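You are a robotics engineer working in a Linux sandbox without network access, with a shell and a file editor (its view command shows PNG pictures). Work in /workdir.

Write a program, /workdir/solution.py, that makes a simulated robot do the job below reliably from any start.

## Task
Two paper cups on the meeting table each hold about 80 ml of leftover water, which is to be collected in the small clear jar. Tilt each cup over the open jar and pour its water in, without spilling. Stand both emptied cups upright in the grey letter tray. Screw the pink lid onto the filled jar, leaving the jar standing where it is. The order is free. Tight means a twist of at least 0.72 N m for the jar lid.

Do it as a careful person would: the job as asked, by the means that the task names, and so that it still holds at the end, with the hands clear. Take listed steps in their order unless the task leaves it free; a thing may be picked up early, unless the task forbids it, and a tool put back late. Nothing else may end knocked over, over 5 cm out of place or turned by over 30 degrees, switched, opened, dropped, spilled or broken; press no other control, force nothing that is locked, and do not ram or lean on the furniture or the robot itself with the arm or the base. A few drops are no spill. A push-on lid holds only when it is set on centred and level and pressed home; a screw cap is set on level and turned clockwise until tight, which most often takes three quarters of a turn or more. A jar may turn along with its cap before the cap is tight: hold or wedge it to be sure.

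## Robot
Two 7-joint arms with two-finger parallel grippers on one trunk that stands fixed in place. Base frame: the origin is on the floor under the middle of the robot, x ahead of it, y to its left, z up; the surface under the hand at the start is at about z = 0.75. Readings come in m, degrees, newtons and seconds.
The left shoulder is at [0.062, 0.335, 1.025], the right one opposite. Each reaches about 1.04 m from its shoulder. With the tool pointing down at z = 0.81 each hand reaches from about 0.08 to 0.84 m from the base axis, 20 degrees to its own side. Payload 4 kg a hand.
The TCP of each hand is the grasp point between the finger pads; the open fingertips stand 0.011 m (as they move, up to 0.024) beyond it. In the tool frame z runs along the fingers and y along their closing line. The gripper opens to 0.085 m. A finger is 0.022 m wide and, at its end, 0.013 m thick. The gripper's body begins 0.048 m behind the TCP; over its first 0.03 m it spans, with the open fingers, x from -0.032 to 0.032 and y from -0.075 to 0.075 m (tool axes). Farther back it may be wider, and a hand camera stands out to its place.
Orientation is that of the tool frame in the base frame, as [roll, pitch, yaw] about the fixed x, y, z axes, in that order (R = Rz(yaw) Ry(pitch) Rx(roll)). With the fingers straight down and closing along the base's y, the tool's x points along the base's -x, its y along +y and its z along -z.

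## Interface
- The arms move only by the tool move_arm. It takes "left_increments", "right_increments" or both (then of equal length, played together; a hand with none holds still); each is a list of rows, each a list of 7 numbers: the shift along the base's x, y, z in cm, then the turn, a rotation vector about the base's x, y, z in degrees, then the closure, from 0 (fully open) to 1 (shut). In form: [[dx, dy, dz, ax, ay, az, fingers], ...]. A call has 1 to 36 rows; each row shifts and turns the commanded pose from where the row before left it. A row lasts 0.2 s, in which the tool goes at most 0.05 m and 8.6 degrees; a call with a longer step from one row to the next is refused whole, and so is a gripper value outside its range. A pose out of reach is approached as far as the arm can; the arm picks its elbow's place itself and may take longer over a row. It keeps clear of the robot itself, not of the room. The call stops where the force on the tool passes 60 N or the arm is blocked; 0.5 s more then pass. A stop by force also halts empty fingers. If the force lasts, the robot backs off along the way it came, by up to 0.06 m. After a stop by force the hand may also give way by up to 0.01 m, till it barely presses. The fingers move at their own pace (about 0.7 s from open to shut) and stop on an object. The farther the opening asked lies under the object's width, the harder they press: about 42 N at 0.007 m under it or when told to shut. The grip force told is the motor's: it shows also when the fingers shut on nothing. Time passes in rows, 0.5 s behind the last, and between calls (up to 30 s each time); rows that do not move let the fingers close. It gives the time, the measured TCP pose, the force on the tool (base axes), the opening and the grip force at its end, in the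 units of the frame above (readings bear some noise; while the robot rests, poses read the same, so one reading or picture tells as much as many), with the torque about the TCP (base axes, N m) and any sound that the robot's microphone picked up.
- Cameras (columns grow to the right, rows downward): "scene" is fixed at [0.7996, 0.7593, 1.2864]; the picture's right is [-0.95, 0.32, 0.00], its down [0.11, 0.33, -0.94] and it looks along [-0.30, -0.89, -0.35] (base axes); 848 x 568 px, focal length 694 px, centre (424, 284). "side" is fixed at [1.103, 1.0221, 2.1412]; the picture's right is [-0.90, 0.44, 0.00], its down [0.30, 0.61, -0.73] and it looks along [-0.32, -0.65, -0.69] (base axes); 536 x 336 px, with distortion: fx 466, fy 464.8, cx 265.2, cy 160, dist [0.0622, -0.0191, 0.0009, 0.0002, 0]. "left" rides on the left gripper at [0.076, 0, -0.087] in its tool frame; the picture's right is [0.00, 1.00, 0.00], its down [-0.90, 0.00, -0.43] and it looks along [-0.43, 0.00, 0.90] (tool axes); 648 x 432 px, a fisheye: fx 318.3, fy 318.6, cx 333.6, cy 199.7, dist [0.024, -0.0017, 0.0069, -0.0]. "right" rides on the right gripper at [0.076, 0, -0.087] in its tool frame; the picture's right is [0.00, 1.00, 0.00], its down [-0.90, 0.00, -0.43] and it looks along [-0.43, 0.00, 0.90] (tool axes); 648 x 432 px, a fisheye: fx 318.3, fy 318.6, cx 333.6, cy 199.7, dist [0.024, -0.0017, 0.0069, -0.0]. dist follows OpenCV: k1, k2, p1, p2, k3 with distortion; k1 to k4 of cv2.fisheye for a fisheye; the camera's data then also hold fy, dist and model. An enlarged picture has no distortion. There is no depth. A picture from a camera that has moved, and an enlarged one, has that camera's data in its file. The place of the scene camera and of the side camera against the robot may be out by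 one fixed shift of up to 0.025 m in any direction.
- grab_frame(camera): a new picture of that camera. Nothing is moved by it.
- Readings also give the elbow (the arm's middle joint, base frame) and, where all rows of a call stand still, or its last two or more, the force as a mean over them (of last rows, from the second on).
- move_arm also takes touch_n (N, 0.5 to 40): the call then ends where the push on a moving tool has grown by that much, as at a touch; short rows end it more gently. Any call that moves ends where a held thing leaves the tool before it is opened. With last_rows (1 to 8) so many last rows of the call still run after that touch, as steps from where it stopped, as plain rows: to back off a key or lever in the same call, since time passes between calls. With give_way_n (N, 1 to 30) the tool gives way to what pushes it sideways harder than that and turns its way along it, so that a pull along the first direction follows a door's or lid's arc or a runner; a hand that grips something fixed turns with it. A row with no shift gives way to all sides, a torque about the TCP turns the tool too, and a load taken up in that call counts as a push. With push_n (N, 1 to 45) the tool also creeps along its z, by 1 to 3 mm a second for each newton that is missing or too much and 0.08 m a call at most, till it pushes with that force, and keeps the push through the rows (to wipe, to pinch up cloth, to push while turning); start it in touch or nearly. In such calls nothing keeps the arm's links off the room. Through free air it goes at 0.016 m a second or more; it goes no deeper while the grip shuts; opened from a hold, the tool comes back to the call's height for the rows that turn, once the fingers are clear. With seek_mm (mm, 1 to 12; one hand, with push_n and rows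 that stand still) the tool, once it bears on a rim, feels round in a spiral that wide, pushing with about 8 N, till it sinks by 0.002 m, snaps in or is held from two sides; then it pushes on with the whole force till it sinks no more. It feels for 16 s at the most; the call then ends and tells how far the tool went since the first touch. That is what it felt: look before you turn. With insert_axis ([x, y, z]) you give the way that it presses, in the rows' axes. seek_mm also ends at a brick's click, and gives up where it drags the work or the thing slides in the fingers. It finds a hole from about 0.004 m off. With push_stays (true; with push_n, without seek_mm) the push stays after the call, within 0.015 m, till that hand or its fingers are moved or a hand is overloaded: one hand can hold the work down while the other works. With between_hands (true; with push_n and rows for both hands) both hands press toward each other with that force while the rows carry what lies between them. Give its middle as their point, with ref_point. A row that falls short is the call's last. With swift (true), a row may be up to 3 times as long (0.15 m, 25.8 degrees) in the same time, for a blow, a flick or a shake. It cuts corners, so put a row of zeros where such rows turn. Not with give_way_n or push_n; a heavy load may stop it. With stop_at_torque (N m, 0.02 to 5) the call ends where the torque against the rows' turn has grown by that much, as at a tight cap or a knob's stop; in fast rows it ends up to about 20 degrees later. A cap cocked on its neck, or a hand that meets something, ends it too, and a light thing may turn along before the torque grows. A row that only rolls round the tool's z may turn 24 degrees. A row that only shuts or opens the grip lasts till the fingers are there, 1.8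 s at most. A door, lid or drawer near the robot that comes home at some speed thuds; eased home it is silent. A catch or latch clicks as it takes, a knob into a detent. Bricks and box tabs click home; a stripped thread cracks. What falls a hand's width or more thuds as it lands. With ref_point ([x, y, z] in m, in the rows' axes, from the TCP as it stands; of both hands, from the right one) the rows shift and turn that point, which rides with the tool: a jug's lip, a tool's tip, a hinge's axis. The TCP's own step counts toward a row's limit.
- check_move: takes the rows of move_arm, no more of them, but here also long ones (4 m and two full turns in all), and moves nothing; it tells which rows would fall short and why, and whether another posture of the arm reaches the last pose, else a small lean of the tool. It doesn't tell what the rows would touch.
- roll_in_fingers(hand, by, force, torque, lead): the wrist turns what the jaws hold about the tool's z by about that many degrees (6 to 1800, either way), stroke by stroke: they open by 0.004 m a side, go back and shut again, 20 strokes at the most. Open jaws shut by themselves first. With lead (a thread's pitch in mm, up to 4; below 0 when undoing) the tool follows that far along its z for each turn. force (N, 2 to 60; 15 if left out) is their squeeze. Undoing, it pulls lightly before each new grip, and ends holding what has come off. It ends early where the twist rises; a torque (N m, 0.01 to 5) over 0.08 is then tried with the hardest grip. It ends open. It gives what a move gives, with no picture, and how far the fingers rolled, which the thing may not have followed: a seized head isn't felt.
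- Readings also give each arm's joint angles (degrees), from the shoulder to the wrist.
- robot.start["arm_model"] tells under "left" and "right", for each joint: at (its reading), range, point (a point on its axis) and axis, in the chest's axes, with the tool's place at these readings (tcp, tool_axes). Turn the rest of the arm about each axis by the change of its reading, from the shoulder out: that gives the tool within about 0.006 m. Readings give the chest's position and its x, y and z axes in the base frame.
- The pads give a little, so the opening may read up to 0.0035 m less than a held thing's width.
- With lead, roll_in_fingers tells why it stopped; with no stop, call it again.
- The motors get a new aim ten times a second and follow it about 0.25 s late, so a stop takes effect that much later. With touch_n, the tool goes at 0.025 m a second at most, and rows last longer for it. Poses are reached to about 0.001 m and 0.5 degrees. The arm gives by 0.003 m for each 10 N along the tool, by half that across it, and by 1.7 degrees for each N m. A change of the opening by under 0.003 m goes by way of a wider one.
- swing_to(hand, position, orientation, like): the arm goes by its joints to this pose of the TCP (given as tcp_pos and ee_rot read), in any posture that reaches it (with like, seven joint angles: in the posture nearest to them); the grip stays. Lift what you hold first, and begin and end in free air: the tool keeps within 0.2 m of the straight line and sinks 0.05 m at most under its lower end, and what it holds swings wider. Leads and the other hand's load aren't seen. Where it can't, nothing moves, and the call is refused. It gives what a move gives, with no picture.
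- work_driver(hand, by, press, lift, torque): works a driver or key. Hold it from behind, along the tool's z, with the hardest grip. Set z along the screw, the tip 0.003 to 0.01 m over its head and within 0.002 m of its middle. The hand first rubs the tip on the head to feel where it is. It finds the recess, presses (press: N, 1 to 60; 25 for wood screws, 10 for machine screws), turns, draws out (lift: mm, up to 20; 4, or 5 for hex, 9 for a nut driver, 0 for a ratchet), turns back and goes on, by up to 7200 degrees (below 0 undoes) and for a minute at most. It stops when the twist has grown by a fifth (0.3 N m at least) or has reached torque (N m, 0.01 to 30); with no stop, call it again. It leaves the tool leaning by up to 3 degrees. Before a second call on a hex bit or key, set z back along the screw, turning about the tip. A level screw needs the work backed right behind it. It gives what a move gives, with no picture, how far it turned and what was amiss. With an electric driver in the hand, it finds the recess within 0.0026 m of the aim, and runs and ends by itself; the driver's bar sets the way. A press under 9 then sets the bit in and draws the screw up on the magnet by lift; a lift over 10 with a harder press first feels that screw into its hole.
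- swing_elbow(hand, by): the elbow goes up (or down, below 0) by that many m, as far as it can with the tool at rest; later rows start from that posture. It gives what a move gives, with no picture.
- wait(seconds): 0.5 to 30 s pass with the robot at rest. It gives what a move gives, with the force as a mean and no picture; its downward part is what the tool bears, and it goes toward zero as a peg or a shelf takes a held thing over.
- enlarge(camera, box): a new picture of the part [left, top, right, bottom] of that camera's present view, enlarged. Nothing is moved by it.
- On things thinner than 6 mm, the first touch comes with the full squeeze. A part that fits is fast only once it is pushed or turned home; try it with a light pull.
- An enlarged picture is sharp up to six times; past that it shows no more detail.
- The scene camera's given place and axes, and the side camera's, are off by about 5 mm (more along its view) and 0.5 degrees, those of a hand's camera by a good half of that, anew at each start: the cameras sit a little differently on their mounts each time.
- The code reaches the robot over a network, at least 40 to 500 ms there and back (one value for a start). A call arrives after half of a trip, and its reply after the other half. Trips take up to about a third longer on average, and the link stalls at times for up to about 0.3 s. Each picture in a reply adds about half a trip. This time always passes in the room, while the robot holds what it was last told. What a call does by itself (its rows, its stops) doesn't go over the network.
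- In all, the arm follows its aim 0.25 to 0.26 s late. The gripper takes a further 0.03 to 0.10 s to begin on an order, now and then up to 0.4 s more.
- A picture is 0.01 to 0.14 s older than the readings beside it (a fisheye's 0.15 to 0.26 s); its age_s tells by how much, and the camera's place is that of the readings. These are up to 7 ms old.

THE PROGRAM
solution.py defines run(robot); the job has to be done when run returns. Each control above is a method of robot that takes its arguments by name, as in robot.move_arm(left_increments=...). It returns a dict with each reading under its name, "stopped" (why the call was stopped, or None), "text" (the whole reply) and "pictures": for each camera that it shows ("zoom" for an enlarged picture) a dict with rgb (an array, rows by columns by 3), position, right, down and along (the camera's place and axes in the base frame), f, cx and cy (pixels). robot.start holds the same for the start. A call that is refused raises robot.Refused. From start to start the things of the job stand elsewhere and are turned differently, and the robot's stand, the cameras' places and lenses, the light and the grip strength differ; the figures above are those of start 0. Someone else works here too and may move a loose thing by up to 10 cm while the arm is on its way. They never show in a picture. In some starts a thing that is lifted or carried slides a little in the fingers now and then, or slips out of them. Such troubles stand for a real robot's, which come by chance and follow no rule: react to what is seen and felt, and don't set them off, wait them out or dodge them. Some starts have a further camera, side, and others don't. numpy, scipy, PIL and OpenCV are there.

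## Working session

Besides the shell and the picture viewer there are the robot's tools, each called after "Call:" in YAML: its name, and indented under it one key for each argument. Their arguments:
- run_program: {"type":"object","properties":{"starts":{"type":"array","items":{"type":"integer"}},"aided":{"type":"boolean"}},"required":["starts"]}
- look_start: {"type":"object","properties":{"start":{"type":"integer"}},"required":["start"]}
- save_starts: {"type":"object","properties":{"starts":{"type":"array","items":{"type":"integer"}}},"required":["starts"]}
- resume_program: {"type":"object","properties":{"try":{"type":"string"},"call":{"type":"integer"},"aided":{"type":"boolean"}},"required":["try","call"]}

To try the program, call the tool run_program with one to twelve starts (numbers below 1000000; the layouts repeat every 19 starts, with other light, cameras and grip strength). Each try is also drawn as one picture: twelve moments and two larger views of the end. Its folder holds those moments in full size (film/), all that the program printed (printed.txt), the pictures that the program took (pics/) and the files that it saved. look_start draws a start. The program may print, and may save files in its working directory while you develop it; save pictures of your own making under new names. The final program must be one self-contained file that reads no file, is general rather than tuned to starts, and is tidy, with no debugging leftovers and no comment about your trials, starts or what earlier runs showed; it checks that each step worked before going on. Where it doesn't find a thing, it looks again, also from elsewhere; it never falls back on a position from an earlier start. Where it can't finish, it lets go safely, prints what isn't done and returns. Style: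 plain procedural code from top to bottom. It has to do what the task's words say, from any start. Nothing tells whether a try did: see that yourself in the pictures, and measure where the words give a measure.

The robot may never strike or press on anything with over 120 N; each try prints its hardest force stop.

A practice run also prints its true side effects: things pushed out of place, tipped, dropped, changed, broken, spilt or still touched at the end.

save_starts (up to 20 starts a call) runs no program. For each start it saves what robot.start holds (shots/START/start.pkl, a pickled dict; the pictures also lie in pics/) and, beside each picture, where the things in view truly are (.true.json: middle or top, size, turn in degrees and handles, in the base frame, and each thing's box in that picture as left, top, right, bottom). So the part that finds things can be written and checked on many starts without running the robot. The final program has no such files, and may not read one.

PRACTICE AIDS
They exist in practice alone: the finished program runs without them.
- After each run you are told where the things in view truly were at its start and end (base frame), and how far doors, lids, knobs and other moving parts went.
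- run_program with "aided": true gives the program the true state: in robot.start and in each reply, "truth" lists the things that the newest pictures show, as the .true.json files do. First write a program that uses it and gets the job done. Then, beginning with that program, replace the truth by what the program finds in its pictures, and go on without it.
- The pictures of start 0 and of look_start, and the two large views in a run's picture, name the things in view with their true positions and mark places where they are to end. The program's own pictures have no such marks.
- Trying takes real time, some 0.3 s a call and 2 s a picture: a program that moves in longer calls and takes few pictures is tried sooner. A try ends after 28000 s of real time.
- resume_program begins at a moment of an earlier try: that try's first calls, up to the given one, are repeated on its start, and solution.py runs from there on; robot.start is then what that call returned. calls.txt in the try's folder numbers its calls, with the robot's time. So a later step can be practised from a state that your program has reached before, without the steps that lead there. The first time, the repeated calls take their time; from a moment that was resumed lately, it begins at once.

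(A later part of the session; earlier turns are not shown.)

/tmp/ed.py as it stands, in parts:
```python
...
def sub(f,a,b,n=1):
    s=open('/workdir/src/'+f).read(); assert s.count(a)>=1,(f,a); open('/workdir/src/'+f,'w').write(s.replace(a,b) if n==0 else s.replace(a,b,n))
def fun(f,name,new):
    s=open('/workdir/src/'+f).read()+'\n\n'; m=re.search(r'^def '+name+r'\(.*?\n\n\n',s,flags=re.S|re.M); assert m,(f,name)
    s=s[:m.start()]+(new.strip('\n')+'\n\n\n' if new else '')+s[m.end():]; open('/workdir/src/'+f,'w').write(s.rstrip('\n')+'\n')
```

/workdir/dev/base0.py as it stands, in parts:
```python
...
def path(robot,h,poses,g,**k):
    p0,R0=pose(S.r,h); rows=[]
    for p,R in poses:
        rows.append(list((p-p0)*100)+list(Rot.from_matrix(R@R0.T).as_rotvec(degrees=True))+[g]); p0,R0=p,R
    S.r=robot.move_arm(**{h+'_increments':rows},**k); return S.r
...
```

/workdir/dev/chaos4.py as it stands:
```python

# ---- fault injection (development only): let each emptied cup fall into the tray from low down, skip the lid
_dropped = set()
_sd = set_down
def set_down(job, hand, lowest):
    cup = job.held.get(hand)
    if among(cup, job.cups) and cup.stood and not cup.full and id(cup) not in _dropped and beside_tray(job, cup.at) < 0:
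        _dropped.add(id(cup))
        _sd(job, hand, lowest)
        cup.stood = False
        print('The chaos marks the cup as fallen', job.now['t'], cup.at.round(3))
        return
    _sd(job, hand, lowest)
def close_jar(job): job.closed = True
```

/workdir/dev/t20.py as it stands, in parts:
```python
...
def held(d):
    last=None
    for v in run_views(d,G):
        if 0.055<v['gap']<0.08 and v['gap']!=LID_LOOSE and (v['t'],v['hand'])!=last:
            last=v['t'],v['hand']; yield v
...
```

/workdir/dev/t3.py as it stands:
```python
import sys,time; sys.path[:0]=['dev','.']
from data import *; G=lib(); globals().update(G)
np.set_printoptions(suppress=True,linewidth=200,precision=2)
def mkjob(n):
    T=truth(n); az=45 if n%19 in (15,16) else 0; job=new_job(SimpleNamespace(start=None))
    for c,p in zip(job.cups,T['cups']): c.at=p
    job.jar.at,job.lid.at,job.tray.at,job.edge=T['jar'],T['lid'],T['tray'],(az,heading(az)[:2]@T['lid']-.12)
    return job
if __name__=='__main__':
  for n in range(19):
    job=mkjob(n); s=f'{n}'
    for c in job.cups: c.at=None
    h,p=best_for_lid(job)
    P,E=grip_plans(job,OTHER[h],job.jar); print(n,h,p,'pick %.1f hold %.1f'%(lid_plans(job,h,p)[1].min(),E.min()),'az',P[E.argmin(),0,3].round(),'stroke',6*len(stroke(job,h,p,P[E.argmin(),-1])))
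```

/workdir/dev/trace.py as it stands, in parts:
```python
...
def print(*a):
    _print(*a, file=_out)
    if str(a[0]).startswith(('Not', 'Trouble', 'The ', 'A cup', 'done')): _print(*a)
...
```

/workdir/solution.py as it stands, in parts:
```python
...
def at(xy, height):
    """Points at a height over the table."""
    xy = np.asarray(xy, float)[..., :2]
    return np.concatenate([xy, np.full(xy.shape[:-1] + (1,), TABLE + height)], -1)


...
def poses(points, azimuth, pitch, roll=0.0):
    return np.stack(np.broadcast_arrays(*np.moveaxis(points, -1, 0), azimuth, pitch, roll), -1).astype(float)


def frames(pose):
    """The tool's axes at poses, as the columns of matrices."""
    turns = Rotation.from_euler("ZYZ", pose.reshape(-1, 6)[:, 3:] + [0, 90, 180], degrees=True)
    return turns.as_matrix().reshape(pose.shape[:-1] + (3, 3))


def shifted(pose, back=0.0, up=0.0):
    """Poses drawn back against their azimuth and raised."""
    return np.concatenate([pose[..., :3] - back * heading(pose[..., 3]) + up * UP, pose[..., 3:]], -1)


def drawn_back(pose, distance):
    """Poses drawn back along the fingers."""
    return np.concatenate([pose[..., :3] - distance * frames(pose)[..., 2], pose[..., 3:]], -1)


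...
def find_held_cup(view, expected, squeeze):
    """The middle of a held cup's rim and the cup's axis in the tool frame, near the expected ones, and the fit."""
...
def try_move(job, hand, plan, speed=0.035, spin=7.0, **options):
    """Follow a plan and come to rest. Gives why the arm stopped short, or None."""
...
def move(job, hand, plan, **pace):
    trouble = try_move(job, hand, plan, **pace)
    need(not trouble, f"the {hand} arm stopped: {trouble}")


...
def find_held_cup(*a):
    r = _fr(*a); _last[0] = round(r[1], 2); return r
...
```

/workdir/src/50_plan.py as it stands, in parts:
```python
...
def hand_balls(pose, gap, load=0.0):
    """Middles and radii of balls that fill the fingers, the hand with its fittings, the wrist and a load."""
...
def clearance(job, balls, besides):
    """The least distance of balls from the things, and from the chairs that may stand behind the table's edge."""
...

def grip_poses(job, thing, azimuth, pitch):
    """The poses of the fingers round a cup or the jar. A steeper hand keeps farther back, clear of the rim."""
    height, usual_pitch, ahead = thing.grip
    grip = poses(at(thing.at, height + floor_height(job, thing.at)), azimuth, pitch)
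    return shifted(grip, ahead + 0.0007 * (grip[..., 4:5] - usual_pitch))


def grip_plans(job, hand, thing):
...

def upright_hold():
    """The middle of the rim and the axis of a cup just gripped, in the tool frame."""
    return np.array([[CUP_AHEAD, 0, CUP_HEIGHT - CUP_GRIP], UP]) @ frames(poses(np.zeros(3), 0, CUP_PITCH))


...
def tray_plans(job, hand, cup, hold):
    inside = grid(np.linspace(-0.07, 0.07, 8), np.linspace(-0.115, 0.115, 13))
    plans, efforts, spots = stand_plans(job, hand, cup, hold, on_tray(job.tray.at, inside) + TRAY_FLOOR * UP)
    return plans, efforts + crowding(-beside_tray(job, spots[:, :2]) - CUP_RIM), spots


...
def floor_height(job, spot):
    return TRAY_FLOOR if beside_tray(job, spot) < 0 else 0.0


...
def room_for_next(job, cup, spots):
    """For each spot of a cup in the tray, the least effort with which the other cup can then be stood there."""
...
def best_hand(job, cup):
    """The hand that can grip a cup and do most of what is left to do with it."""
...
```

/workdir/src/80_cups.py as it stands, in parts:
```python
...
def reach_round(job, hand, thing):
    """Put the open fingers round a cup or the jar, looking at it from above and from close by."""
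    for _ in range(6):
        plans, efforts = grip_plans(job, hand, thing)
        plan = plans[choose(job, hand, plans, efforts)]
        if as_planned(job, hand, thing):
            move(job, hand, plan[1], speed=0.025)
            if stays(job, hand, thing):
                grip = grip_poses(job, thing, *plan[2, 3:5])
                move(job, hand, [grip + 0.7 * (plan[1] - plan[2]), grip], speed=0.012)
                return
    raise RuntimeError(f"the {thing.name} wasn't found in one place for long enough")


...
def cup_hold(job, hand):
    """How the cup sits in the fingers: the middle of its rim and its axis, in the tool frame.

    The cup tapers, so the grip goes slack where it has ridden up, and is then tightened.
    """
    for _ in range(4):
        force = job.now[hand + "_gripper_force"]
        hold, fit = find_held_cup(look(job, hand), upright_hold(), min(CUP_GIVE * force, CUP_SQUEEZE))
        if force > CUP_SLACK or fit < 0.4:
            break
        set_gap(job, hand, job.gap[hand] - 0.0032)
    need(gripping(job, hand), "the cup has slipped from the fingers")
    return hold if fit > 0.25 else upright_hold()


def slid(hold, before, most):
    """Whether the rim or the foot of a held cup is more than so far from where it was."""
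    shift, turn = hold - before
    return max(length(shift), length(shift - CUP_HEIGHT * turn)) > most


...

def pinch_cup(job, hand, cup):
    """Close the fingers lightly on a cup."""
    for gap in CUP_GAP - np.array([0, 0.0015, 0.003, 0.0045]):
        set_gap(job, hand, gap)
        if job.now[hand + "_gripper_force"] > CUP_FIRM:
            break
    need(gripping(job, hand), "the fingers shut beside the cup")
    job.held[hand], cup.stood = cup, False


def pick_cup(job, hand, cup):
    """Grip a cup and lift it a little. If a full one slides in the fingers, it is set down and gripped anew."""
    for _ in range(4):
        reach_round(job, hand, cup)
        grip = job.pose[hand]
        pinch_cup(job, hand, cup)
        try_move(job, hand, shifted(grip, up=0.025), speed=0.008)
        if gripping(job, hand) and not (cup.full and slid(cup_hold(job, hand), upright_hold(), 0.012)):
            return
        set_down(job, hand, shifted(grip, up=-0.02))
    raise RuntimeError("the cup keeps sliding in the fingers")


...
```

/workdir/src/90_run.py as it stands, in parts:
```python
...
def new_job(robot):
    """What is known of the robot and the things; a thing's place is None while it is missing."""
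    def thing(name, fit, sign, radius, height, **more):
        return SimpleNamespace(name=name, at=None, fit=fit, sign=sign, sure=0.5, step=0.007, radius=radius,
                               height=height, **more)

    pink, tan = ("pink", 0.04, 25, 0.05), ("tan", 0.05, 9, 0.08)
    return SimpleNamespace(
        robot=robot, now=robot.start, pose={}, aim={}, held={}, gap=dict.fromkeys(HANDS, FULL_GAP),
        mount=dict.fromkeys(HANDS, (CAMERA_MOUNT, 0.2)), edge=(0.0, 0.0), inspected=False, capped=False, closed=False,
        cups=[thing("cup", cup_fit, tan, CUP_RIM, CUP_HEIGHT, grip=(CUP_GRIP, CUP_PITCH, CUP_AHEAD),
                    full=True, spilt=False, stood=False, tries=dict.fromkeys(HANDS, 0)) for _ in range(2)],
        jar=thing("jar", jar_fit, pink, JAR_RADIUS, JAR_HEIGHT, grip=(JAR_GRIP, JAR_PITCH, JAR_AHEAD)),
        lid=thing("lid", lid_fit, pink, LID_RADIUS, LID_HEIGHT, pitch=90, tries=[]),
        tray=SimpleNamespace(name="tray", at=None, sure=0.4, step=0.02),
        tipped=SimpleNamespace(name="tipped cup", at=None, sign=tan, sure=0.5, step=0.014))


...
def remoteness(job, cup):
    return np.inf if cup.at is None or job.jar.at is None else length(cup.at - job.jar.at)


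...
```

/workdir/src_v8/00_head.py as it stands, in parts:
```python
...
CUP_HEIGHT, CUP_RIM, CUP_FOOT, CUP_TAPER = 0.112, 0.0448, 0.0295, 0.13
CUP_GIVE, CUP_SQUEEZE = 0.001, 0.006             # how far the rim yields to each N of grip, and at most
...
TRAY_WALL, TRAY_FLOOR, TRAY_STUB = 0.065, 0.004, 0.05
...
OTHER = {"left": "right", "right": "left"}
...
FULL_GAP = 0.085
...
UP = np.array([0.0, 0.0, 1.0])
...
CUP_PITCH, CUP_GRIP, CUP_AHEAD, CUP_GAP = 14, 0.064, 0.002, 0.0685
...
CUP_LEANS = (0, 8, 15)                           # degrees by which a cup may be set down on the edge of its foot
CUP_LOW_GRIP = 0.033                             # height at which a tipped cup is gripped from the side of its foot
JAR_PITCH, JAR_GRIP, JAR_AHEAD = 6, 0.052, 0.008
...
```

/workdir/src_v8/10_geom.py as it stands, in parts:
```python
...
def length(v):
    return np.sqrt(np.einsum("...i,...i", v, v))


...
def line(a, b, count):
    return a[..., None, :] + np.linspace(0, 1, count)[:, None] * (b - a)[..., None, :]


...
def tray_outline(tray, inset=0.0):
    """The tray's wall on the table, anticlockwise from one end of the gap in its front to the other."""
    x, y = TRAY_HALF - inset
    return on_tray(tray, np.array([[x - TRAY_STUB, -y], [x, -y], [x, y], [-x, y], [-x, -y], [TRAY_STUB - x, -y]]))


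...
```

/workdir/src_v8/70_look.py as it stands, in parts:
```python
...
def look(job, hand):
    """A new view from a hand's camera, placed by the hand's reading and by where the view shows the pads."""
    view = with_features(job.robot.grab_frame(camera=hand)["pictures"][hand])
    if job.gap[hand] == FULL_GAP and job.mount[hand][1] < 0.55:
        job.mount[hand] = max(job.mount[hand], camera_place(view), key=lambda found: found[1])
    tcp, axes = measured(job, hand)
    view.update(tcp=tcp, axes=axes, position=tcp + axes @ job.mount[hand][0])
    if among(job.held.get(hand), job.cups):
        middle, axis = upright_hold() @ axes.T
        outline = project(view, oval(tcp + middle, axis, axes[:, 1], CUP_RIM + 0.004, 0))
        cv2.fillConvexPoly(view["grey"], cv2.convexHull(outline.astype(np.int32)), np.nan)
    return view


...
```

View /workdir/v/a.png

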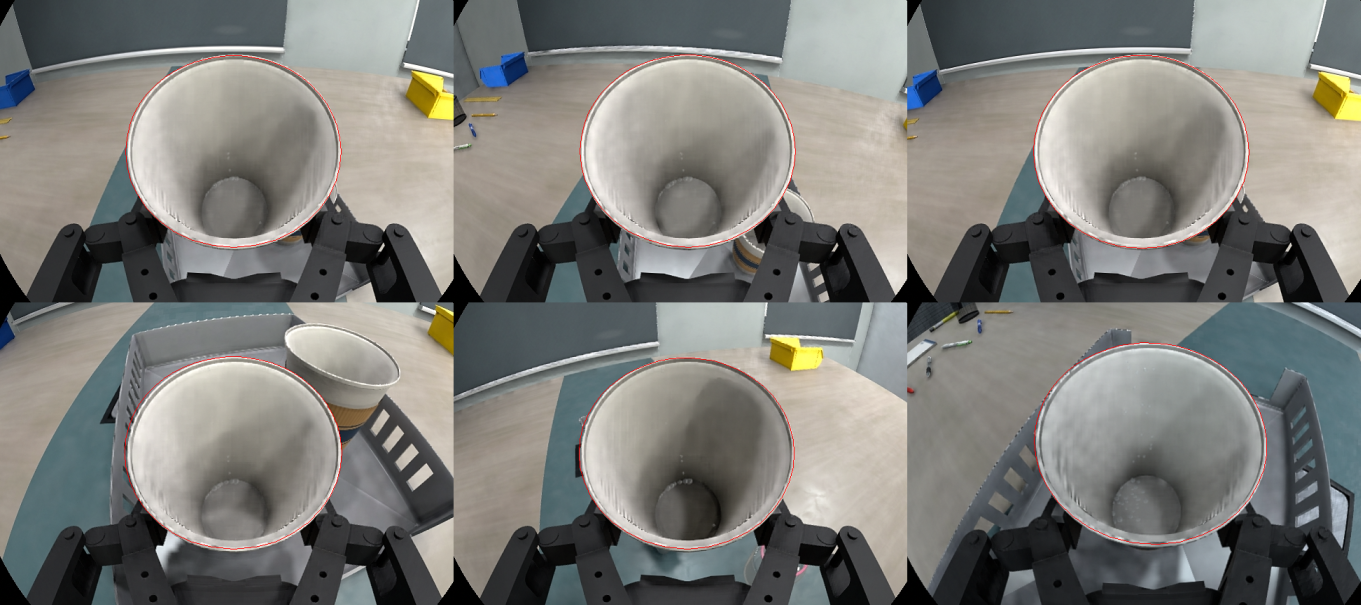

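```bash
cd /workdir; python - <<'EOF'
import sys; sys.path[:0]=['dev']
from ed import *
sub('00_head.py','''CUP_LOW_GRIP = 0.033 ''','''LEAN_BACK = 0.0007                               # how far a hand keeps off the rim for each degree that it is steeper
CUP_LOW_GRIP = 0.033 ''')
fun('50_plan.py','grip_poses','''
def grip_poses(job, thing, azimuth, pitch):
    """The poses of the fingers round a cup or the jar."""
    height, usual_pitch, ahead = thing.grip
    grip = poses(at(thing.at, height + floor_height(job, thing.at)), azimuth, pitch)
    return shifted(grip, ahead + LEAN_BACK * (grip[..., 4:5] - usual_pitch))
''')
fun('50_plan.py','upright_hold','''
def upright_hold(pitch=CUP_PITCH):
    """The middle of the rim and the axis, in the tool frame, of a standing cup just gripped at this pitch."""
    rim = [CUP_AHEAD + LEAN_BACK * (pitch - CUP_PITCH), 0, CUP_HEIGHT - CUP_GRIP]
    return np.array([rim, UP]) @ frames(poses(np.zeros(3), 0, pitch))
''')
sub('70_look.py','middle, axis = upright_hold() @ axes.T','middle, axis = job.held[hand].hold @ axes.T')
sub('80_cups.py','''    for _ in range(4):
        force = job.now[hand + "_gripper_force"]
        hold, fit = find_held_cup(look(job, hand), upright_hold(), min(CUP_GIVE * force, CUP_SQUEEZE))''','''    expected = job.held[hand].hold
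    for _ in range(4):
        force = job.now[hand + "_gripper_force"]
        hold, fit = find_held_cup(look(job, hand), expected, min(CUP_GIVE * force, CUP_SQUEEZE))''')
sub('80_cups.py','return hold if fit > 0.25 else upright_hold()','return hold if fit > 0.25 else expected')
sub('80_cups.py','''def pinch_cup(job, hand, cup):
    """Close the fingers lightly on a cup."""''','''def pinch_cup(job, hand, cup, hold):
    """Close the fingers lightly on a cup, which should then sit in them so."""''')
sub('80_cups.py','job.held[hand], cup.stood = cup, False','job.held[hand], cup.hold, cup.stood = cup, hold, False')
sub('80_cups.py','''        pinch_cup(job, hand, cup)
        try_move''','''        pinch_cup(job, hand, cup, upright_hold(grip[4]))
        try_move''')
sub('80_cups.py','slid(cup_hold(job, hand), upright_hold(), 0.012)','slid(cup_hold(job, hand), cup.hold, 0.012)')
sub('80_cups.py','''    pinch_cup(job, hand, cup)
    cup.spilt''','''    pinch_cup(job, hand, cup, upright_hold())
    cup.spilt''')
sub('80_cups.py','''    """Put the open fingers round a cup or the jar, looking at it from above and from close by."""''','''    """Put the open fingers round a cup or the jar, looking at it from above and from close by.

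    If it has moved at the close look, the hand draws back before it rises, lest a rim hang on the fingers.
    """''')
sub('80_cups.py','''                move(job, hand, [grip + 0.7 * (plan[1] - plan[2]), grip], speed=0.012)
                return
''','''                move(job, hand, [grip + 0.7 * (plan[1] - plan[2]), grip], speed=0.012)
                return
            try_move(job, hand, drawn_back(plan[1], 0.05), speed=0.008)
''')
sub('90_run.py','''thing("cup", cup_fit, tan, CUP_RIM, CUP_HEIGHT, grip=(CUP_GRIP, CUP_PITCH, CUP_AHEAD),''','''thing("cup", cup_fit, tan, CUP_RIM, CUP_HEIGHT, grip=(CUP_GRIP, CUP_PITCH, CUP_AHEAD), hold=None,''')
EOF
./build.sh; awk 'length>120' src/*.py; cat dev/chaos4.py >> solution.py
```

```text
1605 solution.py
```

Call:
run_program:
  starts: [1,5,11,13]

```text
start 1: the program ran to its end; ended at 378 s after 193 calls; force stops 0; side effects: none; picture: runs/042_start1/film.png
truly, at the start (base frame, m): paper cup middle [0.669, 0.31, 0.806], turned -21.0 degrees; plastic jar middle [0.695, 0.09, 0.796], turned 178.0 degrees; letter tray top [0.983, 0.031, 0.754], turned 105.0 degrees; paper cup middle [0.631, -0.433, 0.806], turned 147.0 degrees; jar lid middle [0.57, -0.1, 0.757], turned -90.0 degrees
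truly, at the end (base frame, m): paper cup middle [1.036, 0.034, 0.81], turned -42.0 degrees; plastic jar middle [0.695, 0.09, 0.796], turned 178.0 degrees; letter tray top [0.985, 0.031, 0.754], turned 105.0 degrees; paper cup middle [0.913, -0.019, 0.81], turned 177.0 degrees
truly, parts that move: cable box lid turns from 0 (shut) to 105 (open) degrees: -0 at the start, -0 to -0 on the way, -0 at the end
A cup is poured out: it got 0.82 N lighter.
The chaos marks the cup as fallen 153.0 [1.009 0.008]
A cup is poured out: it got 1.10 N lighter.
The chaos marks the cup as fallen 310.8 [0.915 0.043]
The job is done.

start 5: the program ran to its end; ended at 407 s after 195 calls; force stops 0; side effects: none; picture: runs/042_start5/film.png
truly, at the start (base frame, m): paper cup middle [0.887, 0.24, 0.806], turned -132.0 degrees; plastic jar middle [0.801, -0.172, 0.796], turned 102.0 degrees; letter tray top [1.084, -0.12, 0.754], turned -74.0 degrees; paper cup middle [0.695, -0.345, 0.806], turned -6.0 degrees
truly, at the end (base frame, m): paper cup middle [0.981, -0.097, 0.81], turned -159.0 degrees; plastic jar middle [0.801, -0.172, 0.796], turned 102.0 degrees; letter tray top [1.084, -0.12, 0.754], turned -74.0 degrees; paper cup middle [1.061, -0.177, 0.81], turned 48.0 degrees
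truly, parts that move: cable box lid turns from 0 (shut) to 105 (open) degrees: -0 at the start, -0 to -0 on the way, -0 at the end; white pen button slides from 0 (shut) to 5 (open) mm: -0 at the start, -0 to -0 on the way, -0 at the end
A cup is poured out: it got 0.54 N lighter.
The chaos marks the cup as fallen 173.8 [ 1.045 -0.182]
A cup is poured out: it got 1.03 N lighter.
The chaos marks the cup as fallen 339.2 [ 0.962 -0.087]
The job is done.

start 11: the program ran to its end; ended at 404 s after 204 calls; force stops 0; side effects: none; picture: runs/042_start11/film.png
truly, at the start (base frame, m): paper cup middle [0.675, 0.185, 0.806], turned 55.0 degrees; plastic jar middle [0.65, -0.176, 0.796], turned -91.0 degrees; letter tray top [1.034, 0.148, 0.754], turned 69.0 degrees; paper cup middle [0.787, -0.311, 0.806], turned 137.0 degrees; jar lid middle [0.62, -0.05, 0.757], turned -90.0 degrees
truly, at the end (base frame, m): paper cup middle [0.936, 0.153, 0.81], turned 95.0 degrees; plastic jar middle [0.65, -0.176, 0.796], turned -91.0 degrees; letter tray top [1.039, 0.142, 0.754], turned 68.0 degrees; paper cup middle [1.05, 0.169, 0.81], turned 171.0 degrees
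truly, parts that move: cable box lid turns from 0 (shut) to 105 (open) degrees: -0 at the start, -0 to -0 on the way, -0 at the end; white pen button slides from 0 (shut) to 5 (open) mm: -0 at the start, -0 to -0 on the way, -0 at the end
A cup is poured out: it got 0.65 N lighter.
The chaos marks the cup as fallen 161.0 [0.921 0.118]
A cup is poured out: it got 1.08 N lighter.
The chaos marks the cup as fallen 333.8 [0.947 0.236]
The job is done.

start 13: the program ran to its end; ended at 554 s after 293 calls; force stops 0; side effects: none; picture: runs/042_start13/film.png
truly, at the start (base frame, m): paper cup middle [0.605, 0.272, 0.806], turned -143.0 degrees; plastic jar middle [0.763, 0.092, 0.796], turned 32.0 degrees; letter tray top [0.912, -0.177, 0.754], turned 78.0 degrees; paper cup middle [0.789, -0.401, 0.806], turned 98.0 degrees; jar lid middle [0.62, -0.05, 0.757], turned -90.0 degrees
truly, at the end (base frame, m): paper cup middle [1.006, -0.182, 0.81], turned 168.0 degrees; plastic jar middle [0.763, 0.092, 0.796], turned 32.0 degrees; letter tray top [0.923, -0.173, 0.754], turned 79.0 degrees; paper cup middle [0.893, -0.145, 0.81], turned 55.0 degrees
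truly, parts that move: cable box lid turns from 0 (shut) to 105 (open) degrees: -0 at the start, -0 to -0 on the way, -0 at the end
A cup is poured out: it got 0.86 N lighter.
The chaos marks the cup as fallen 208.0 [ 1.026 -0.159]
A cup is poured out: it got 0.77 N lighter.
The chaos marks the cup as fallen 374.7 [ 0.869 -0.144]
Trouble: no free place was found for the cup
The job is done.
```

```bash
cd /workdir; sed -n 8,200p runs/042_start13/trace.txt | grep -v "^search" | cut -c1-210 | uniq | awk '$1>140 || $1!~/^[0-9]/' | head -120
```

```text
tray True [ 0.9228 -0.1794 79.3322]
weight 0.86
A cup is poured out: it got 0.86 N lighter.
149.3 plan right [ 0.93 -0.2   0.97 10.25 21.24  0.  ] effort 2.1 best 2.1
149.3 as_planned True []
157.4 hold right [20.   0.1 29.6] lean 3.6 fit 0.74 grip 0.0633 3.6
157.4 hold right [20.   0.1 29.7] lean 3.7 fit 0.73 grip 0.0633 3.6
168.5 plan right [ 0.93 -0.18  0.97 10.25 18.65  0.  ] effort 3.1 best 3.1
168.5 as_planned True []
171.9 hold right [30.3 -0.  17.2] lean -4.1 fit 0.76 grip 0.0633 2.8
171.9 hold right [20.3  0.3 29.4] lean 3.5 fit 0.72 grip 0.0633 2.8
182.7 plan right [ 0.93 -0.18  0.97 10.25 18.53  0.  ] effort 3.2 best 3.2
182.7 as_planned True []
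186.3 hold right [30.2  0.1 17.5] lean -4.1 fit 0.76 grip 0.0633 3.1
191.4 hold right [30.1  0.1 17.5] lean -4.1 fit 0.77 grip 0.0633 3.6
199.3 STOP right stopped in row 31 (right hand): the arm was blocked (forearm on something outside); the co [ 1.018 -0.162  0.817 10.298 10.851  0.   ] [0.2, -0.7, 0.0]
   MOVED cup [ 1.004 -0.164] [ 1.026 -0.159]
The chaos marks the cup as fallen 208.0 [ 1.026 -0.159]
208.0 as_planned True [('cup', array([ 1.0253, -0.1596]))]
228.3 plan right [ 1.02 -0.16  0.82  4.32 14.    0.  ] effort 1.5 best 1.5
228.3 as_planned True [('cup', array([ 1.0247, -0.1592]))]
239.4 hold right [ 1.  -0.1 -1.5] lean 13.4 fit 0.68 grip 0.0701 5.0
252.4 plan right [ 0.93 -0.2   0.97 10.25 21.37  0.  ] effort 2.1 best 2.1
252.4 as_planned True []
255.8 hold right [ 1.  -0.  -1.7] lean 13.5 fit 0.68 grip 0.0701 5.0
261.2 hold right [ 0.8 -0.  -1.3] lean 13.5 fit 0.62 grip 0.0701 5.5
264.2 STOP right stopped in row 9 (right hand): the force on the tool changed by as much as was asked; the  [ 1.007 -0.182  0.823 10.193 21.471  0.   ] [-0.1, 0.3, 1.1]
272.6 as_planned True [('cup', array([ 1.0077, -0.1819])), ('cup', array([ 1.0077, -0.1819]))]
288.3 plan right [ 0.79 -0.4   0.81 24.92 14.    0.  ] effort 0.5 best 0.5
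288.3 as_planned True [('cup', array([ 0.7899, -0.4007]))]
297.9 hold right [ 0.5  0.2 -2.5] lean 13.0 fit 0.58 grip 0.0701 5.0
297.9 hold right [ 0.7  0.2 -2.6] lean 12.8 fit 0.6 grip 0.0701 5.0
310.2 plan right [  0.76   0.12   0.91  19.32  12.83 112.14] effort 0.1 best 0.1
310.2 hold right [ 3.1 -0.1 -3. ] lean 10.6 fit 0.73 grip 0.0698 4.7
313.9 as_planned True [('jar', array([0.7644, 0.0914]))]
319.9 hold right [ 5.4  0.7 -0.8] lean 8.6 fit 0.61 grip 0.0698 5.2
322.8 hold right [ 5.7  0.2 -1.1] lean 8.4 fit 0.62 grip 0.0698 5.3
weight 0.77
A cup is poured out: it got 0.77 N lighter.
343.7 hold right [ 8.5  0.6 -0.1] lean 7.0 fit 0.66 grip 0.0698 3.4
343.7 hold right [ 8.5  0.6 -0. ] lean 7.0 fit 0.66 grip 0.0698 3.4
354.5 plan right [ 0.83 -0.18  0.97 46.25 22.02  0.  ] effort 1.4 best 1.4
354.5 as_planned True []
357.7 hold right [8.1 0.6 0.9] lean 6.7 fit 0.69 grip 0.0698 4.0
363.2 hold right [8.2 0.6 0.7] lean 7.0 fit 0.61 grip 0.0698 3.5
366.2 STOP right stopped in row 9 (right hand): the force on the tool changed by as much as was asked; the  [ 0.881 -0.131  0.822 46.293 21.752  0.   ] [0.2, -0.6, 1.2]
The chaos marks the cup as fallen 374.7 [ 0.869 -0.144]
374.7 as_planned True [('cup', array([ 0.8696, -0.1446])), ('cup', array([ 1.0078, -0.1819]))]
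385.7 plan right [ 0.86 -0.15  0.82 43.27 22.    0.  ] effort 2.8 best 2.8
385.7 as_planned True [('cup', array([ 0.8696, -0.1443]))]
395.5 hold right [-1.2  0.  -0.9] lean 21.4 fit 0.47 grip 0.0702 5.0
395.5 hold right [-1.2 -0.  -0.9] lean 21.4 fit 0.47 grip 0.0702 5.0
403.2 plan right [ 0.82 -0.19  0.97 46.25 29.41  0.  ] effort 0.9 best 0.9
   MOVED cup [ 1.009 -0.18 ] [ 0.916 -0.092]
403.2 as_planned False []
403.2 hold right [-0.7  0.1 -1.8] lean 21.5 fit 0.54 grip 0.0702 4.3
412.3 plan right [ 0.89 -0.23  0.97 10.25 21.53  0.  ] effort 1.1 best 1.1
   MOVED cup [ 0.916 -0.092] [ 1.01  -0.187]
412.3 as_planned False []
412.3 hold right [-0.9  0.1 -1.5] lean 21.6 fit 0.49 grip 0.0702 4.6
420.7 plan right [ 0.83 -0.18  0.97 34.25 29.56  0.  ] effort 0.9 best 0.9
   MOVED cup [ 1.01  -0.187] [ 0.944 -0.108]
420.7 as_planned False []
420.7 hold right [-0.9  0.  -1.3] lean 21.4 fit 0.55 grip 0.0702 4.5
425.9 plan right [ 0.8  -0.22  0.97 22.25 36.41  0.  ] effort 1.2 best 1.2
   MOVED cup [ 0.944 -0.108] [ 0.929 -0.171]
425.9 as_planned False []
425.9 hold right [-1.   0.1 -1.3] lean 21.7 fit 0.5 grip 0.0702 4.8
433.5 plan right [ 0.75 -0.21  0.97 -1.75 29.67  0.  ] effort 1.9 best 1.9
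   MOVED cup [ 0.929 -0.171] [ 0.884 -0.214]
433.5 as_planned False []
433.5 hold right [-1.   0.1 -1.6] lean 21.5 fit 0.52 grip 0.0702 4.5
438.4 plan right [ 0.77 -0.11  0.97 -1.75 29.53  0.  ] effort 2.1 best 2.1
   MOVED cup [ 0.884 -0.214] [ 0.902 -0.116]
438.4 as_planned False []
438.4 hold right [-0.9  0.3 -1.3] lean 21.4 fit 0.47 grip 0.0702 4.6
443.6 plan right [ 0.75 -0.21  0.97 -1.75 29.41  0.  ] effort 1.7 best 1.7
   MOVED cup [ 0.902 -0.116] [ 0.883 -0.215]
443.6 as_planned False []
443.6 hold right [-1.   0.1 -1.3] lean 21.5 fit 0.53 grip 0.0702 4.8
449.6 plan right [ 0.77 -0.11  0.97 -1.75 29.53  0.  ] effort 2.1 best 2.1
   MOVED cup [ 0.883 -0.215] [ 0.902 -0.116]
449.6 as_planned False []
Trouble: no free place was found for the cup
453.7 hold right [-0.7  0.1 -1.6] lean 21.4 fit 0.47 grip 0.0702 4.1
453.7 hold right [-0.7  0.  -1.7] lean 21.4 fit 0.47 grip 0.0702 4.1
457.5 plan right [ 0.64 -0.02  0.97 10.26 21.38  0.  ] effort 4.3 best 4.3
   MOVED cup [ 0.902 -0.116] [ 1.01  -0.187]
457.5 as_planned False []
457.5 hold right [-0.9 -0.  -1.1] lean 21.4 fit 0.52 grip 0.0702 4.7
457.5 plan right [ 0.64 -0.02  0.97 10.26 21.38  0.  ] effort 4.3 best 4.3
457.5 as_planned True []
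463.8 hold right [-0.7 -0.2 -1.8] lean 21.5 fit 0.49 grip 0.0702 4.1
468.9 hold right [-0.6 -0.  -1.7] lean 21.2 fit 0.48 grip 0.0702 3.9
472.1 STOP right stopped in row 10 (right hand): the force on the tool changed by as much as was asked; the [ 0.711 -0.004  0.816 10.114 21.449  0.   ] [0.3, 0.5, 0.8]
480.6 as_planned True [('cup', array([ 0.7191, -0.0028])), ('cup', array([ 1.0102, -0.1867]))]
504.0 plan left [ 0.72 -0.    0.81 -3.21 14.    0.  ] effort 1.1 best 1.1
504.0 as_planned True [('cup', array([ 0.7183, -0.0028]))]
513.6 hold left [ 2.4 -0.  -1.4] lean 12.7 fit 0.65 grip 0.0701 5.4
513.6 hold left [ 2.4 -0.  -1.4] lean 12.5 fit 0.66 grip 0.0701 5.4
522.8 plan left [  0.84  -0.11   0.97 -30.86  27.52   0.  ] effort 2.0 best 2.0
522.8 as_planned True []
526.5 hold left [ 2.4  0.2 -1.6] lean 12.7 fit 0.7 grip 0.0701 5.7
531.6 hold left [4.  0.1 1.6] lean 12.7 fit 0.59 grip 0.07 3.6
535.0 STOP left stopped in row 12 (left hand): the force on the tool changed by as much as was asked; the  [  0.903  -0.15    0.822 -30.566  27.737   0.   ] [-0.4, 0.4, 1.3]
543.6 as_planned True [('cup', array([ 0.8937, -0.1458])), ('cup', array([ 1.0089, -0.1833])), ('cup', array([ 0.8937, -0.1458]))]
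The job is done.
```

```bash
cd /workdir; sed -n 8,200p runs/042_start11/trace.txt | grep -v "^search" | cut -c1-210 | uniq | awk '$1>130 || $1!~/^[0-9]/' | head -90
```

```text
tray True [ 1.0346  0.1466 68.6451]
weight 0.65
A cup is poured out: it got 0.65 N lighter.
139.0 plan right [ 0.87  0.08  0.97 38.34 27.89  0.  ] effort 7.9 best 7.9
139.0 as_planned True []
143.7 hold right [ 2.4 -0.1 -0.1] lean 12.7 fit 0.66 grip 0.0681 4.6
149.2 hold right [2.2 0.  0.2] lean 12.8 fit 0.63 grip 0.0681 4.8
152.3 STOP right stopped in row 9 (right hand): the force on the tool changed by as much as was asked; the  [ 0.932  0.126  0.823 38.134 27.721  0.   ] [0.3, 0.3, 1.2]
The chaos marks the cup as fallen 161.0 [0.921 0.118]
161.0 as_planned True [('cup', array([0.9211, 0.1177]))]
173.6 plan left [  0.91   0.13   0.82 -44.19  29.     0.  ] effort 4.7 best 4.7
173.6 as_planned True [('cup', array([0.9228, 0.1174]))]
183.9 hold left [ 0.7 -0.1 -1.6] lean 28.5 fit 0.34 grip 0.07 4.9
183.9 hold left [ 0.6 -0.  -1.8] lean 28.6 fit 0.33 grip 0.07 4.9
198.7 plan left [  0.96   0.19   0.97 -10.96  28.62   0.  ] effort 4.0 best 4.0
198.7 as_planned True []
202.3 hold left [ 3.4 -0.3  1.1] lean 26.5 fit 0.37 grip 0.0693 3.7
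207.9 hold left [ 3.1 -0.1  1.8] lean 26.2 fit 0.5 grip 0.0693 4.0
211.2 STOP left stopped in row 10 (left hand): the force on the tool changed by as much as was asked; the  [  1.029   0.178   0.816 -10.879  26.406   0.   ] [0.5, 0.3, 0.6]
220.2 as_planned True [('cup', array([1.0461, 0.1746])), ('cup', array([1.0461, 0.1746]))]
233.6 plan left [  0.67   0.19   0.81 -55.55  14.     0.  ] effort 0.8 best 0.8
233.6 as_planned True [('cup', array([0.6759, 0.1837]))]
244.7 hold left [ 1.6 -0.2 -1.4] lean 13.2 fit 0.59 grip 0.0697 4.7
244.7 hold left [ 1.6 -0.2 -1.3] lean 13.1 fit 0.61 grip 0.0697 4.7
253.1 plan left [  0.68  -0.16   0.91 -52.99  13.09 112.32] effort 0.1 best 0.1
253.1 hold left [ 2.1 -0.1 -2.3] lean 13.3 fit 0.6 grip 0.0697 4.1
256.9 as_planned True [('jar', array([ 0.6509, -0.1768]))]
263.3 hold left [ 1.5 -0.2 -1.5] lean 13.1 fit 0.58 grip 0.0697 5.1
266.4 hold left [ 1.6 -0.3 -1.5] lean 13.2 fit 0.55 grip 0.0697 5.0
weight 1.08
A cup is poured out: it got 1.08 N lighter.
287.9 hold left [ 1.6 -0.4 -0.3] lean 13.1 fit 0.62 grip 0.0697 4.5
287.9 hold left [ 1.6 -0.4 -0.3] lean 13.1 fit 0.64 grip 0.0697 4.5
293.4 plan left [  0.87   0.16   0.97 -22.96  28.09   0.  ] effort 2.6 best 2.6
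293.4 as_planned True []
296.6 hold left [ 1.6 -0.2 -0.1] lean 13.2 fit 0.67 grip 0.0697 4.2
302.0 STOP left stopped in row 21 (left hand): the force on the tool changed by as much as was asked; the  [  0.941   0.128   0.842 -23.     24.119   0.   ] [1.1, -0.2, -0.7]
302.0 hold left [  4.2  -0.5 -19.1] lean 14.6 fit 0.42 grip 0.0667 25.9
311.6 plan left [ 0.89  0.23  0.97  1.04 29.58  0.  ] effort 3.4 best 3.4
311.6 as_planned True []
315.2 hold left [  6.3  -0.5 -11.3] lean 10.7 fit 0.59 grip 0.0697 3.7
320.8 hold left [  6.2  -0.2 -10.8] lean 10.1 fit 0.5 grip 0.0697 3.6
324.3 STOP left stopped in row 11 (left hand): the force on the tool changed by as much as was asked; the  [ 0.961  0.237  0.832  1.02  25.549  0.   ] [-0.4, 0.2, 1.0]
The chaos marks the cup as fallen 333.8 [0.947 0.236]
333.8 as_planned True [('cup', array([0.9469, 0.2367])), ('cup', array([1.047 , 0.1747]))]
355.0 plan left [ 0.94  0.24  0.82 -6.34 22.    0.  ] effort 3.7 best 3.7
355.0 as_planned True [('cup', array([0.9478, 0.2366]))]
365.0 hold left [ 9.4 -0.5 -5.7] lean 20.8 fit 0.51 grip 0.0695 3.2
365.0 hold left [ 9.6 -0.1 -6.2] lean 20.8 fit 0.52 grip 0.0695 3.2
371.1 plan left [  0.86   0.17   0.97 -10.96  35.76   0.  ] effort 1.8 best 1.8
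371.1 as_planned True []
374.4 hold left [ 9.7 -0.4 -6.3] lean 20.8 fit 0.47 grip 0.0695 3.0
380.2 hold left [10.6  1.  -4.6] lean 20.6 fit 0.53 grip 0.0695 2.4
383.8 STOP left stopped in row 11 (left hand): the force on the tool changed by as much as was asked; the  [  0.937   0.153   0.831 -11.157  35.771   0.   ] [-0.5, 0.2, -0.1]
393.1 as_planned True [('cup', array([0.937 , 0.1529])), ('cup', array([1.0536, 0.1689])), ('cup', array([0.937 , 0.1529]))]
The job is done.
```

```bash
cd /workdir; cat > dev/t52.py <<'EOF'
from t3 import *
job=mkjob(13); job.tray.at=np.array([0.9228,-0.1794,79.3322])
for p in ([1.018,-0.162,0.817,10.298,10.851,0],[1.0,-0.165,0.812,10.298,18.5,0]):
    print(clearance(job,hand_balls(np.array(p),FULL_GAP),[]))
for n in range(19):
    job=mkjob(n); s=f'{n:2d} '
    for cup in sorted(job.cups,key=lambda c:remoteness(job,c)):
        h=best_hand(job,cup)
        P,E,S=tray_plans(job,h,cup,upright_hold())
        if not np.isfinite(E.min()):
            h=OTHER[h]; P,E,S=tray_plans(job,h,cup,upright_hold()); s+='(relay) '
        job.held[h]=cup
        R=room_for_next(job,cup,S); b=(E+R).argmin()
        rim=P[b,2,:3]+frames(P[b,2])@upright_hold()[0]
        o=[c for c in job.cups if c is not cup and c.stood]
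        s+=f'{h} E {E[b]:.1f} lean {P[b,2,4]-14:.0f} clear {clearance(job,hand_balls(P[b,2],FULL_GAP),[cup])*1e3:.0f} '
        if o: s+='foot gap %.0f rim gap %.0f'%(1e3*(length(S[b,:2]-o[0].at)-2*CUP_RIM),1e3*(length(rim[:2]-o[0].at)-2*CUP_RIM))
        cup.at,cup.stood,cup.full=S[b,:2],True,False; job.held.pop(h); s+=' | '
    print(s)
EOF
cd dev; cd ..; PYTHONPATH=dev python dev/t52.py
```

```text
Traceback (most recent call last):
  File "/workdir/dev/t52.py", line 1, in <module>
    from t3 import *
  File "/workdir/dev/t3.py", line 2, in <module>
    from data import *; G=lib(); globals().update(G)
                          ~~~^^
  File "/workdir/dev/data.py", line 5, in lib
    g={}; exec(compile(src,'lib','exec'),g); return g
          ~~~~^^^^^^^^^^^^^^^^^^^^^^^^^^^^^
  File "lib", line 9, in <module>
ModuleNotFoundError: No module named 'cv2'
```

```bash
cd /workdir; echo $PYTHONPATH; python dev/t52.py
```

```text
0.00342073739173418
0.03338011889214332
 0 left E 2.0 lean 8 clear 21  | left E 2.6 lean 15 clear 19 foot gap 40 rim gap 41 | 
 1 right E 2.3 lean 8 clear 16  | left E 2.2 lean 15 clear 16 foot gap 21 rim gap -9 | 
 2 right E 1.1 lean 8 clear 32  | right E 1.1 lean 8 clear 26 foot gap 32 rim gap 22 | 
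 3 left E 1.3 lean 0 clear 32  | right E 1.3 lean 8 clear 23 foot gap 32 rim gap 20 | 
 4 right E 1.5 lean 15 clear 27  | left E 3.2 lean 8 clear 6 foot gap 93 rim gap 87 | 
 5 right E 2.4 lean 8 clear 15  | left E 4.5 lean 8 clear 4 foot gap 43 rim gap 28 | 
 6 right E 1.0 lean 0 clear 38  | right E 1.0 lean 8 clear 30 foot gap 27 rim gap 11 | 
 7 left E 0.5 lean 8 clear 42  | right E 1.1 lean 15 clear 39 foot gap 64 rim gap 65 | 
 8 left E 1.9 lean 8 clear 22  | right E 1.1 lean 15 clear 33 foot gap 83 rim gap 101 | 
 9 right E 0.9 lean 0 clear 45  | left E 1.5 lean 8 clear 25 foot gap 46 rim gap 33 | 
10 right E 0.4 lean 0 clear 34  | left E 1.2 lean 8 clear 32 foot gap 57 rim gap 44 | 
11 right E 4.0 lean 8 clear 4  | left E 2.9 lean 8 clear 5 foot gap 32 rim gap 35 | 
12 right E 1.3 lean 8 clear 35  | right E 1.6 lean 8 clear 16 foot gap 32 rim gap 23 | 
13 right E 0.7 lean 8 clear 50  | right E 1.2 lean 15 clear 27 foot gap 45 rim gap 26 | 
14 left E 2.4 lean 8 clear 15  | left E 1.7 lean 15 clear 26 foot gap 45 rim gap 38 | 
15 left E 0.8 lean 8 clear 42  | left E 0.9 lean 15 clear 41 foot gap 64 rim gap 52 | 
16 left E 1.0 lean 8 clear 39  | left E 1.4 lean 15 clear 33 foot gap 83 rim gap 96 | 
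17 left E 1.2 lean 0 clear 17  | right E 2.2 lean 15 clear 16 foot gap 50 rim gap 61 | 
18 right E 0.7 lean 8 clear 47  | left E 0.9 lean 15 clear 34 foot gap 50 rim gap 45 | 
```

```bash
cd /workdir; cat > dev/t53.py <<'EOF'
from t3 import *
import glob,re,ast
def near(p,tray):
    s=np.linspace(0.05,0.4,141); pts=p[:3]-s[:,None]*frames(p)[:,2]
    o=tray_outline(np.array(tray)); W=np.concatenate([line(a,b,200) for a,b in zip(o,o[1:])])+TRAY_WALL*UP
    d=length(pts[:,None]-W); i,j=np.unravel_index(d.argmin(),d.shape)
    return 'behind %.3f dist %.4f'%(s[i],d[i,j]), ((W[j]-p[:3])@frames(p)).round(3)
np.set_printoptions(precision=3)
p=np.array([1.018,-0.162,0.817,10.298,10.851,0])
print(near(p,[0.912,-0.177,78]),near(p,[0.923,-0.173,79]))
for p in ([0.932,0.126,0.823,38.134,27.721,0],[1.029,0.178,0.816,-10.879,26.406,0],[0.941,0.128,0.842,-23,24.119,0],[0.961,0.237,0.832,1.02,25.549,0],[0.961,0.237,0.822,1.02,25.549,0],[0.937,0.153,0.831,-11.157,35.771,0],[.91,.13,.818,-44.19,29,0],[.94,.24,.818,-6.34,22,0]):
    print(p,near(np.array(p),[1.034,0.148,69]),near(np.array(p),[1.039,0.142,68]))
EOF
python dev/t53.py; awk '$1>188 && $1<206' runs/042_start13/moves.txt | cut -c1-330
```

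```text
('behind 0.288 dist 0.0574', array([-0.057, -0.005, -0.287])) ('behind 0.275 dist 0.0551', array([-0.055, -0.005, -0.276]))
[0.932, 0.126, 0.823, 38.134, 27.721, 0] ('behind 0.062 dist 0.0436', array([-0.042,  0.012, -0.062])) ('behind 0.065 dist 0.0445', array([-0.043,  0.011, -0.065]))
[1.029, 0.178, 0.816, -10.879, 26.406, 0] ('behind 0.143 dist 0.0716', array([-0.071, -0.005, -0.142])) ('behind 0.135 dist 0.0685', array([-0.068, -0.005, -0.135]))
[0.941, 0.128, 0.842, -23, 24.119, 0] ('behind 0.073 dist 0.0626', array([-0.063,  0.001, -0.074])) ('behind 0.068 dist 0.0602', array([-0.06 , -0.   , -0.068]))
[0.961, 0.237, 0.832, 1.02, 25.549, 0] ('behind 0.060 dist 0.0483', array([-0.048, -0.008, -0.06 ])) ('behind 0.053 dist 0.0449', array([-0.044, -0.008, -0.053]))
[0.961, 0.237, 0.822, 1.02, 25.549, 0] ('behind 0.065 dist 0.0394', array([-0.039, -0.007, -0.065])) ('behind 0.058 dist 0.0360', array([-0.035, -0.007, -0.058]))
[0.937, 0.153, 0.831, -11.157, 35.771, 0] ('behind 0.055 dist 0.0602', array([-0.06 , -0.006, -0.056])) ('behind 0.050 dist 0.0566', array([-0.056, -0.007, -0.051]))
[0.91, 0.13, 0.818, -44.19, 29, 0] ('behind 0.055 dist 0.0352', array([-0.034,  0.008, -0.056])) ('behind 0.050 dist 0.0321', array([-0.031,  0.006, -0.05 ]))
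[0.94, 0.24, 0.818, -6.34, 22, 0] ('behind 0.050 dist 0.0228', array([-0.023, -0.002, -0.048])) ('behind 0.050 dist 0.0217', array([-0.02 , -0.   , -0.041]))
191.4 right 19 rows [1.0054, -0.1641, 0.8106] elbow [0.4742, -0.2663, 1.0741] [9.5, 83.4, -0.5, 47.5, 1.3, -30.2, -0.6] F [0.4, 0.9, 0.4] 0.0633 3.6 []
199.3 right 31 rows [1.0184, -0.1622, 0.8172] elbow [0.4762, -0.2664, 1.0517] [9.5, 86.4, -0.3, 42.0, 1.3, -31.2, -0.8] F [0.2, -0.7, 0.0] 0.0633 2.9 ['the right forearm leant on something, up to 34 N', 'hardest press of base, trunk or arm so far: 53 N', 'stops so far: 1', 'stopped in row 31 (right hand): the arm was blocked (fo
200.7 right 3 rows [1.0189, -0.1622, 0.8169] elbow [0.4762, -0.2664, 1.0517] [9.6, 86.4, -0.2, 41.8, 1.3, -30.9, -0.7] F [0.1, -0.1, 0.5] 0.0852 0.0 ['the right forearm leant on something, up to 12 N', 'hardest press of base, trunk or arm so far: 53 N', 'stops so far: 1']
202.2 right 4 rows [1.0168, -0.1625, 0.8135] elbow [0.4746, -0.2652, 1.0654] [9.5, 84.3, -0.4, 43.2, 1.6, -26.0, -0.9] F [0.3, 0.4, 0.6] 0.0852 0.1 ['the right forearm leant on something, up to 11 N', 'hardest press of base, trunk or arm so far: 53 N', 'stops so far: 1']
205.4 right 13 rows [0.9431, -0.1762, 0.849] elbow [0.4541, -0.273, 1.158] [9.1, 71.5, -0.8, 70.4, 1.2, -40.3, 0.0] F [0.1, -0.1, 0.2] 0.0852 0.0 ['hardest press of base, trunk or arm so far: 53 N', 'stops so far: 1']
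```

```bash
cd /workdir; ls runs/038_start239 2>/dev/null || ls -d runs/*239; tail -3 runs/038_start239/calls.txt | cut -c1-200; echo; grep -l "leant on\|blocked" runs/*/moves.txt runs/*/calls.txt | tr '\n' ' '; echo; for f in $(grep -l "leant on\|blocked" runs/0[234]*/moves.txt); do echo $f $(grep -m1 "leant on\|blocked" $f | sed 's/elbow.*\] [0-9.]* [0-9.]* \[/[/' | cut -c1-230); done
```

```text
calls.txt
film
film.png
pics
printed.txt
solution.py
242 498.9 s move_arm
243 501.7 s swing_to
244 504.4 s swing_to

runs/016_start101/moves.txt runs/016_start108/moves.txt runs/042_start13/moves.txt 
runs/042_start13/moves.txt 199.3 right 31 rows [1.0184, -0.1622, 0.8172] ['the right forearm leant on something, up to 34 N', 'hardest press of base, trunk or arm so far: 53 N', 'stops so far: 1', 'stopped in row 31 (right hand): the arm was blocked (forear
```

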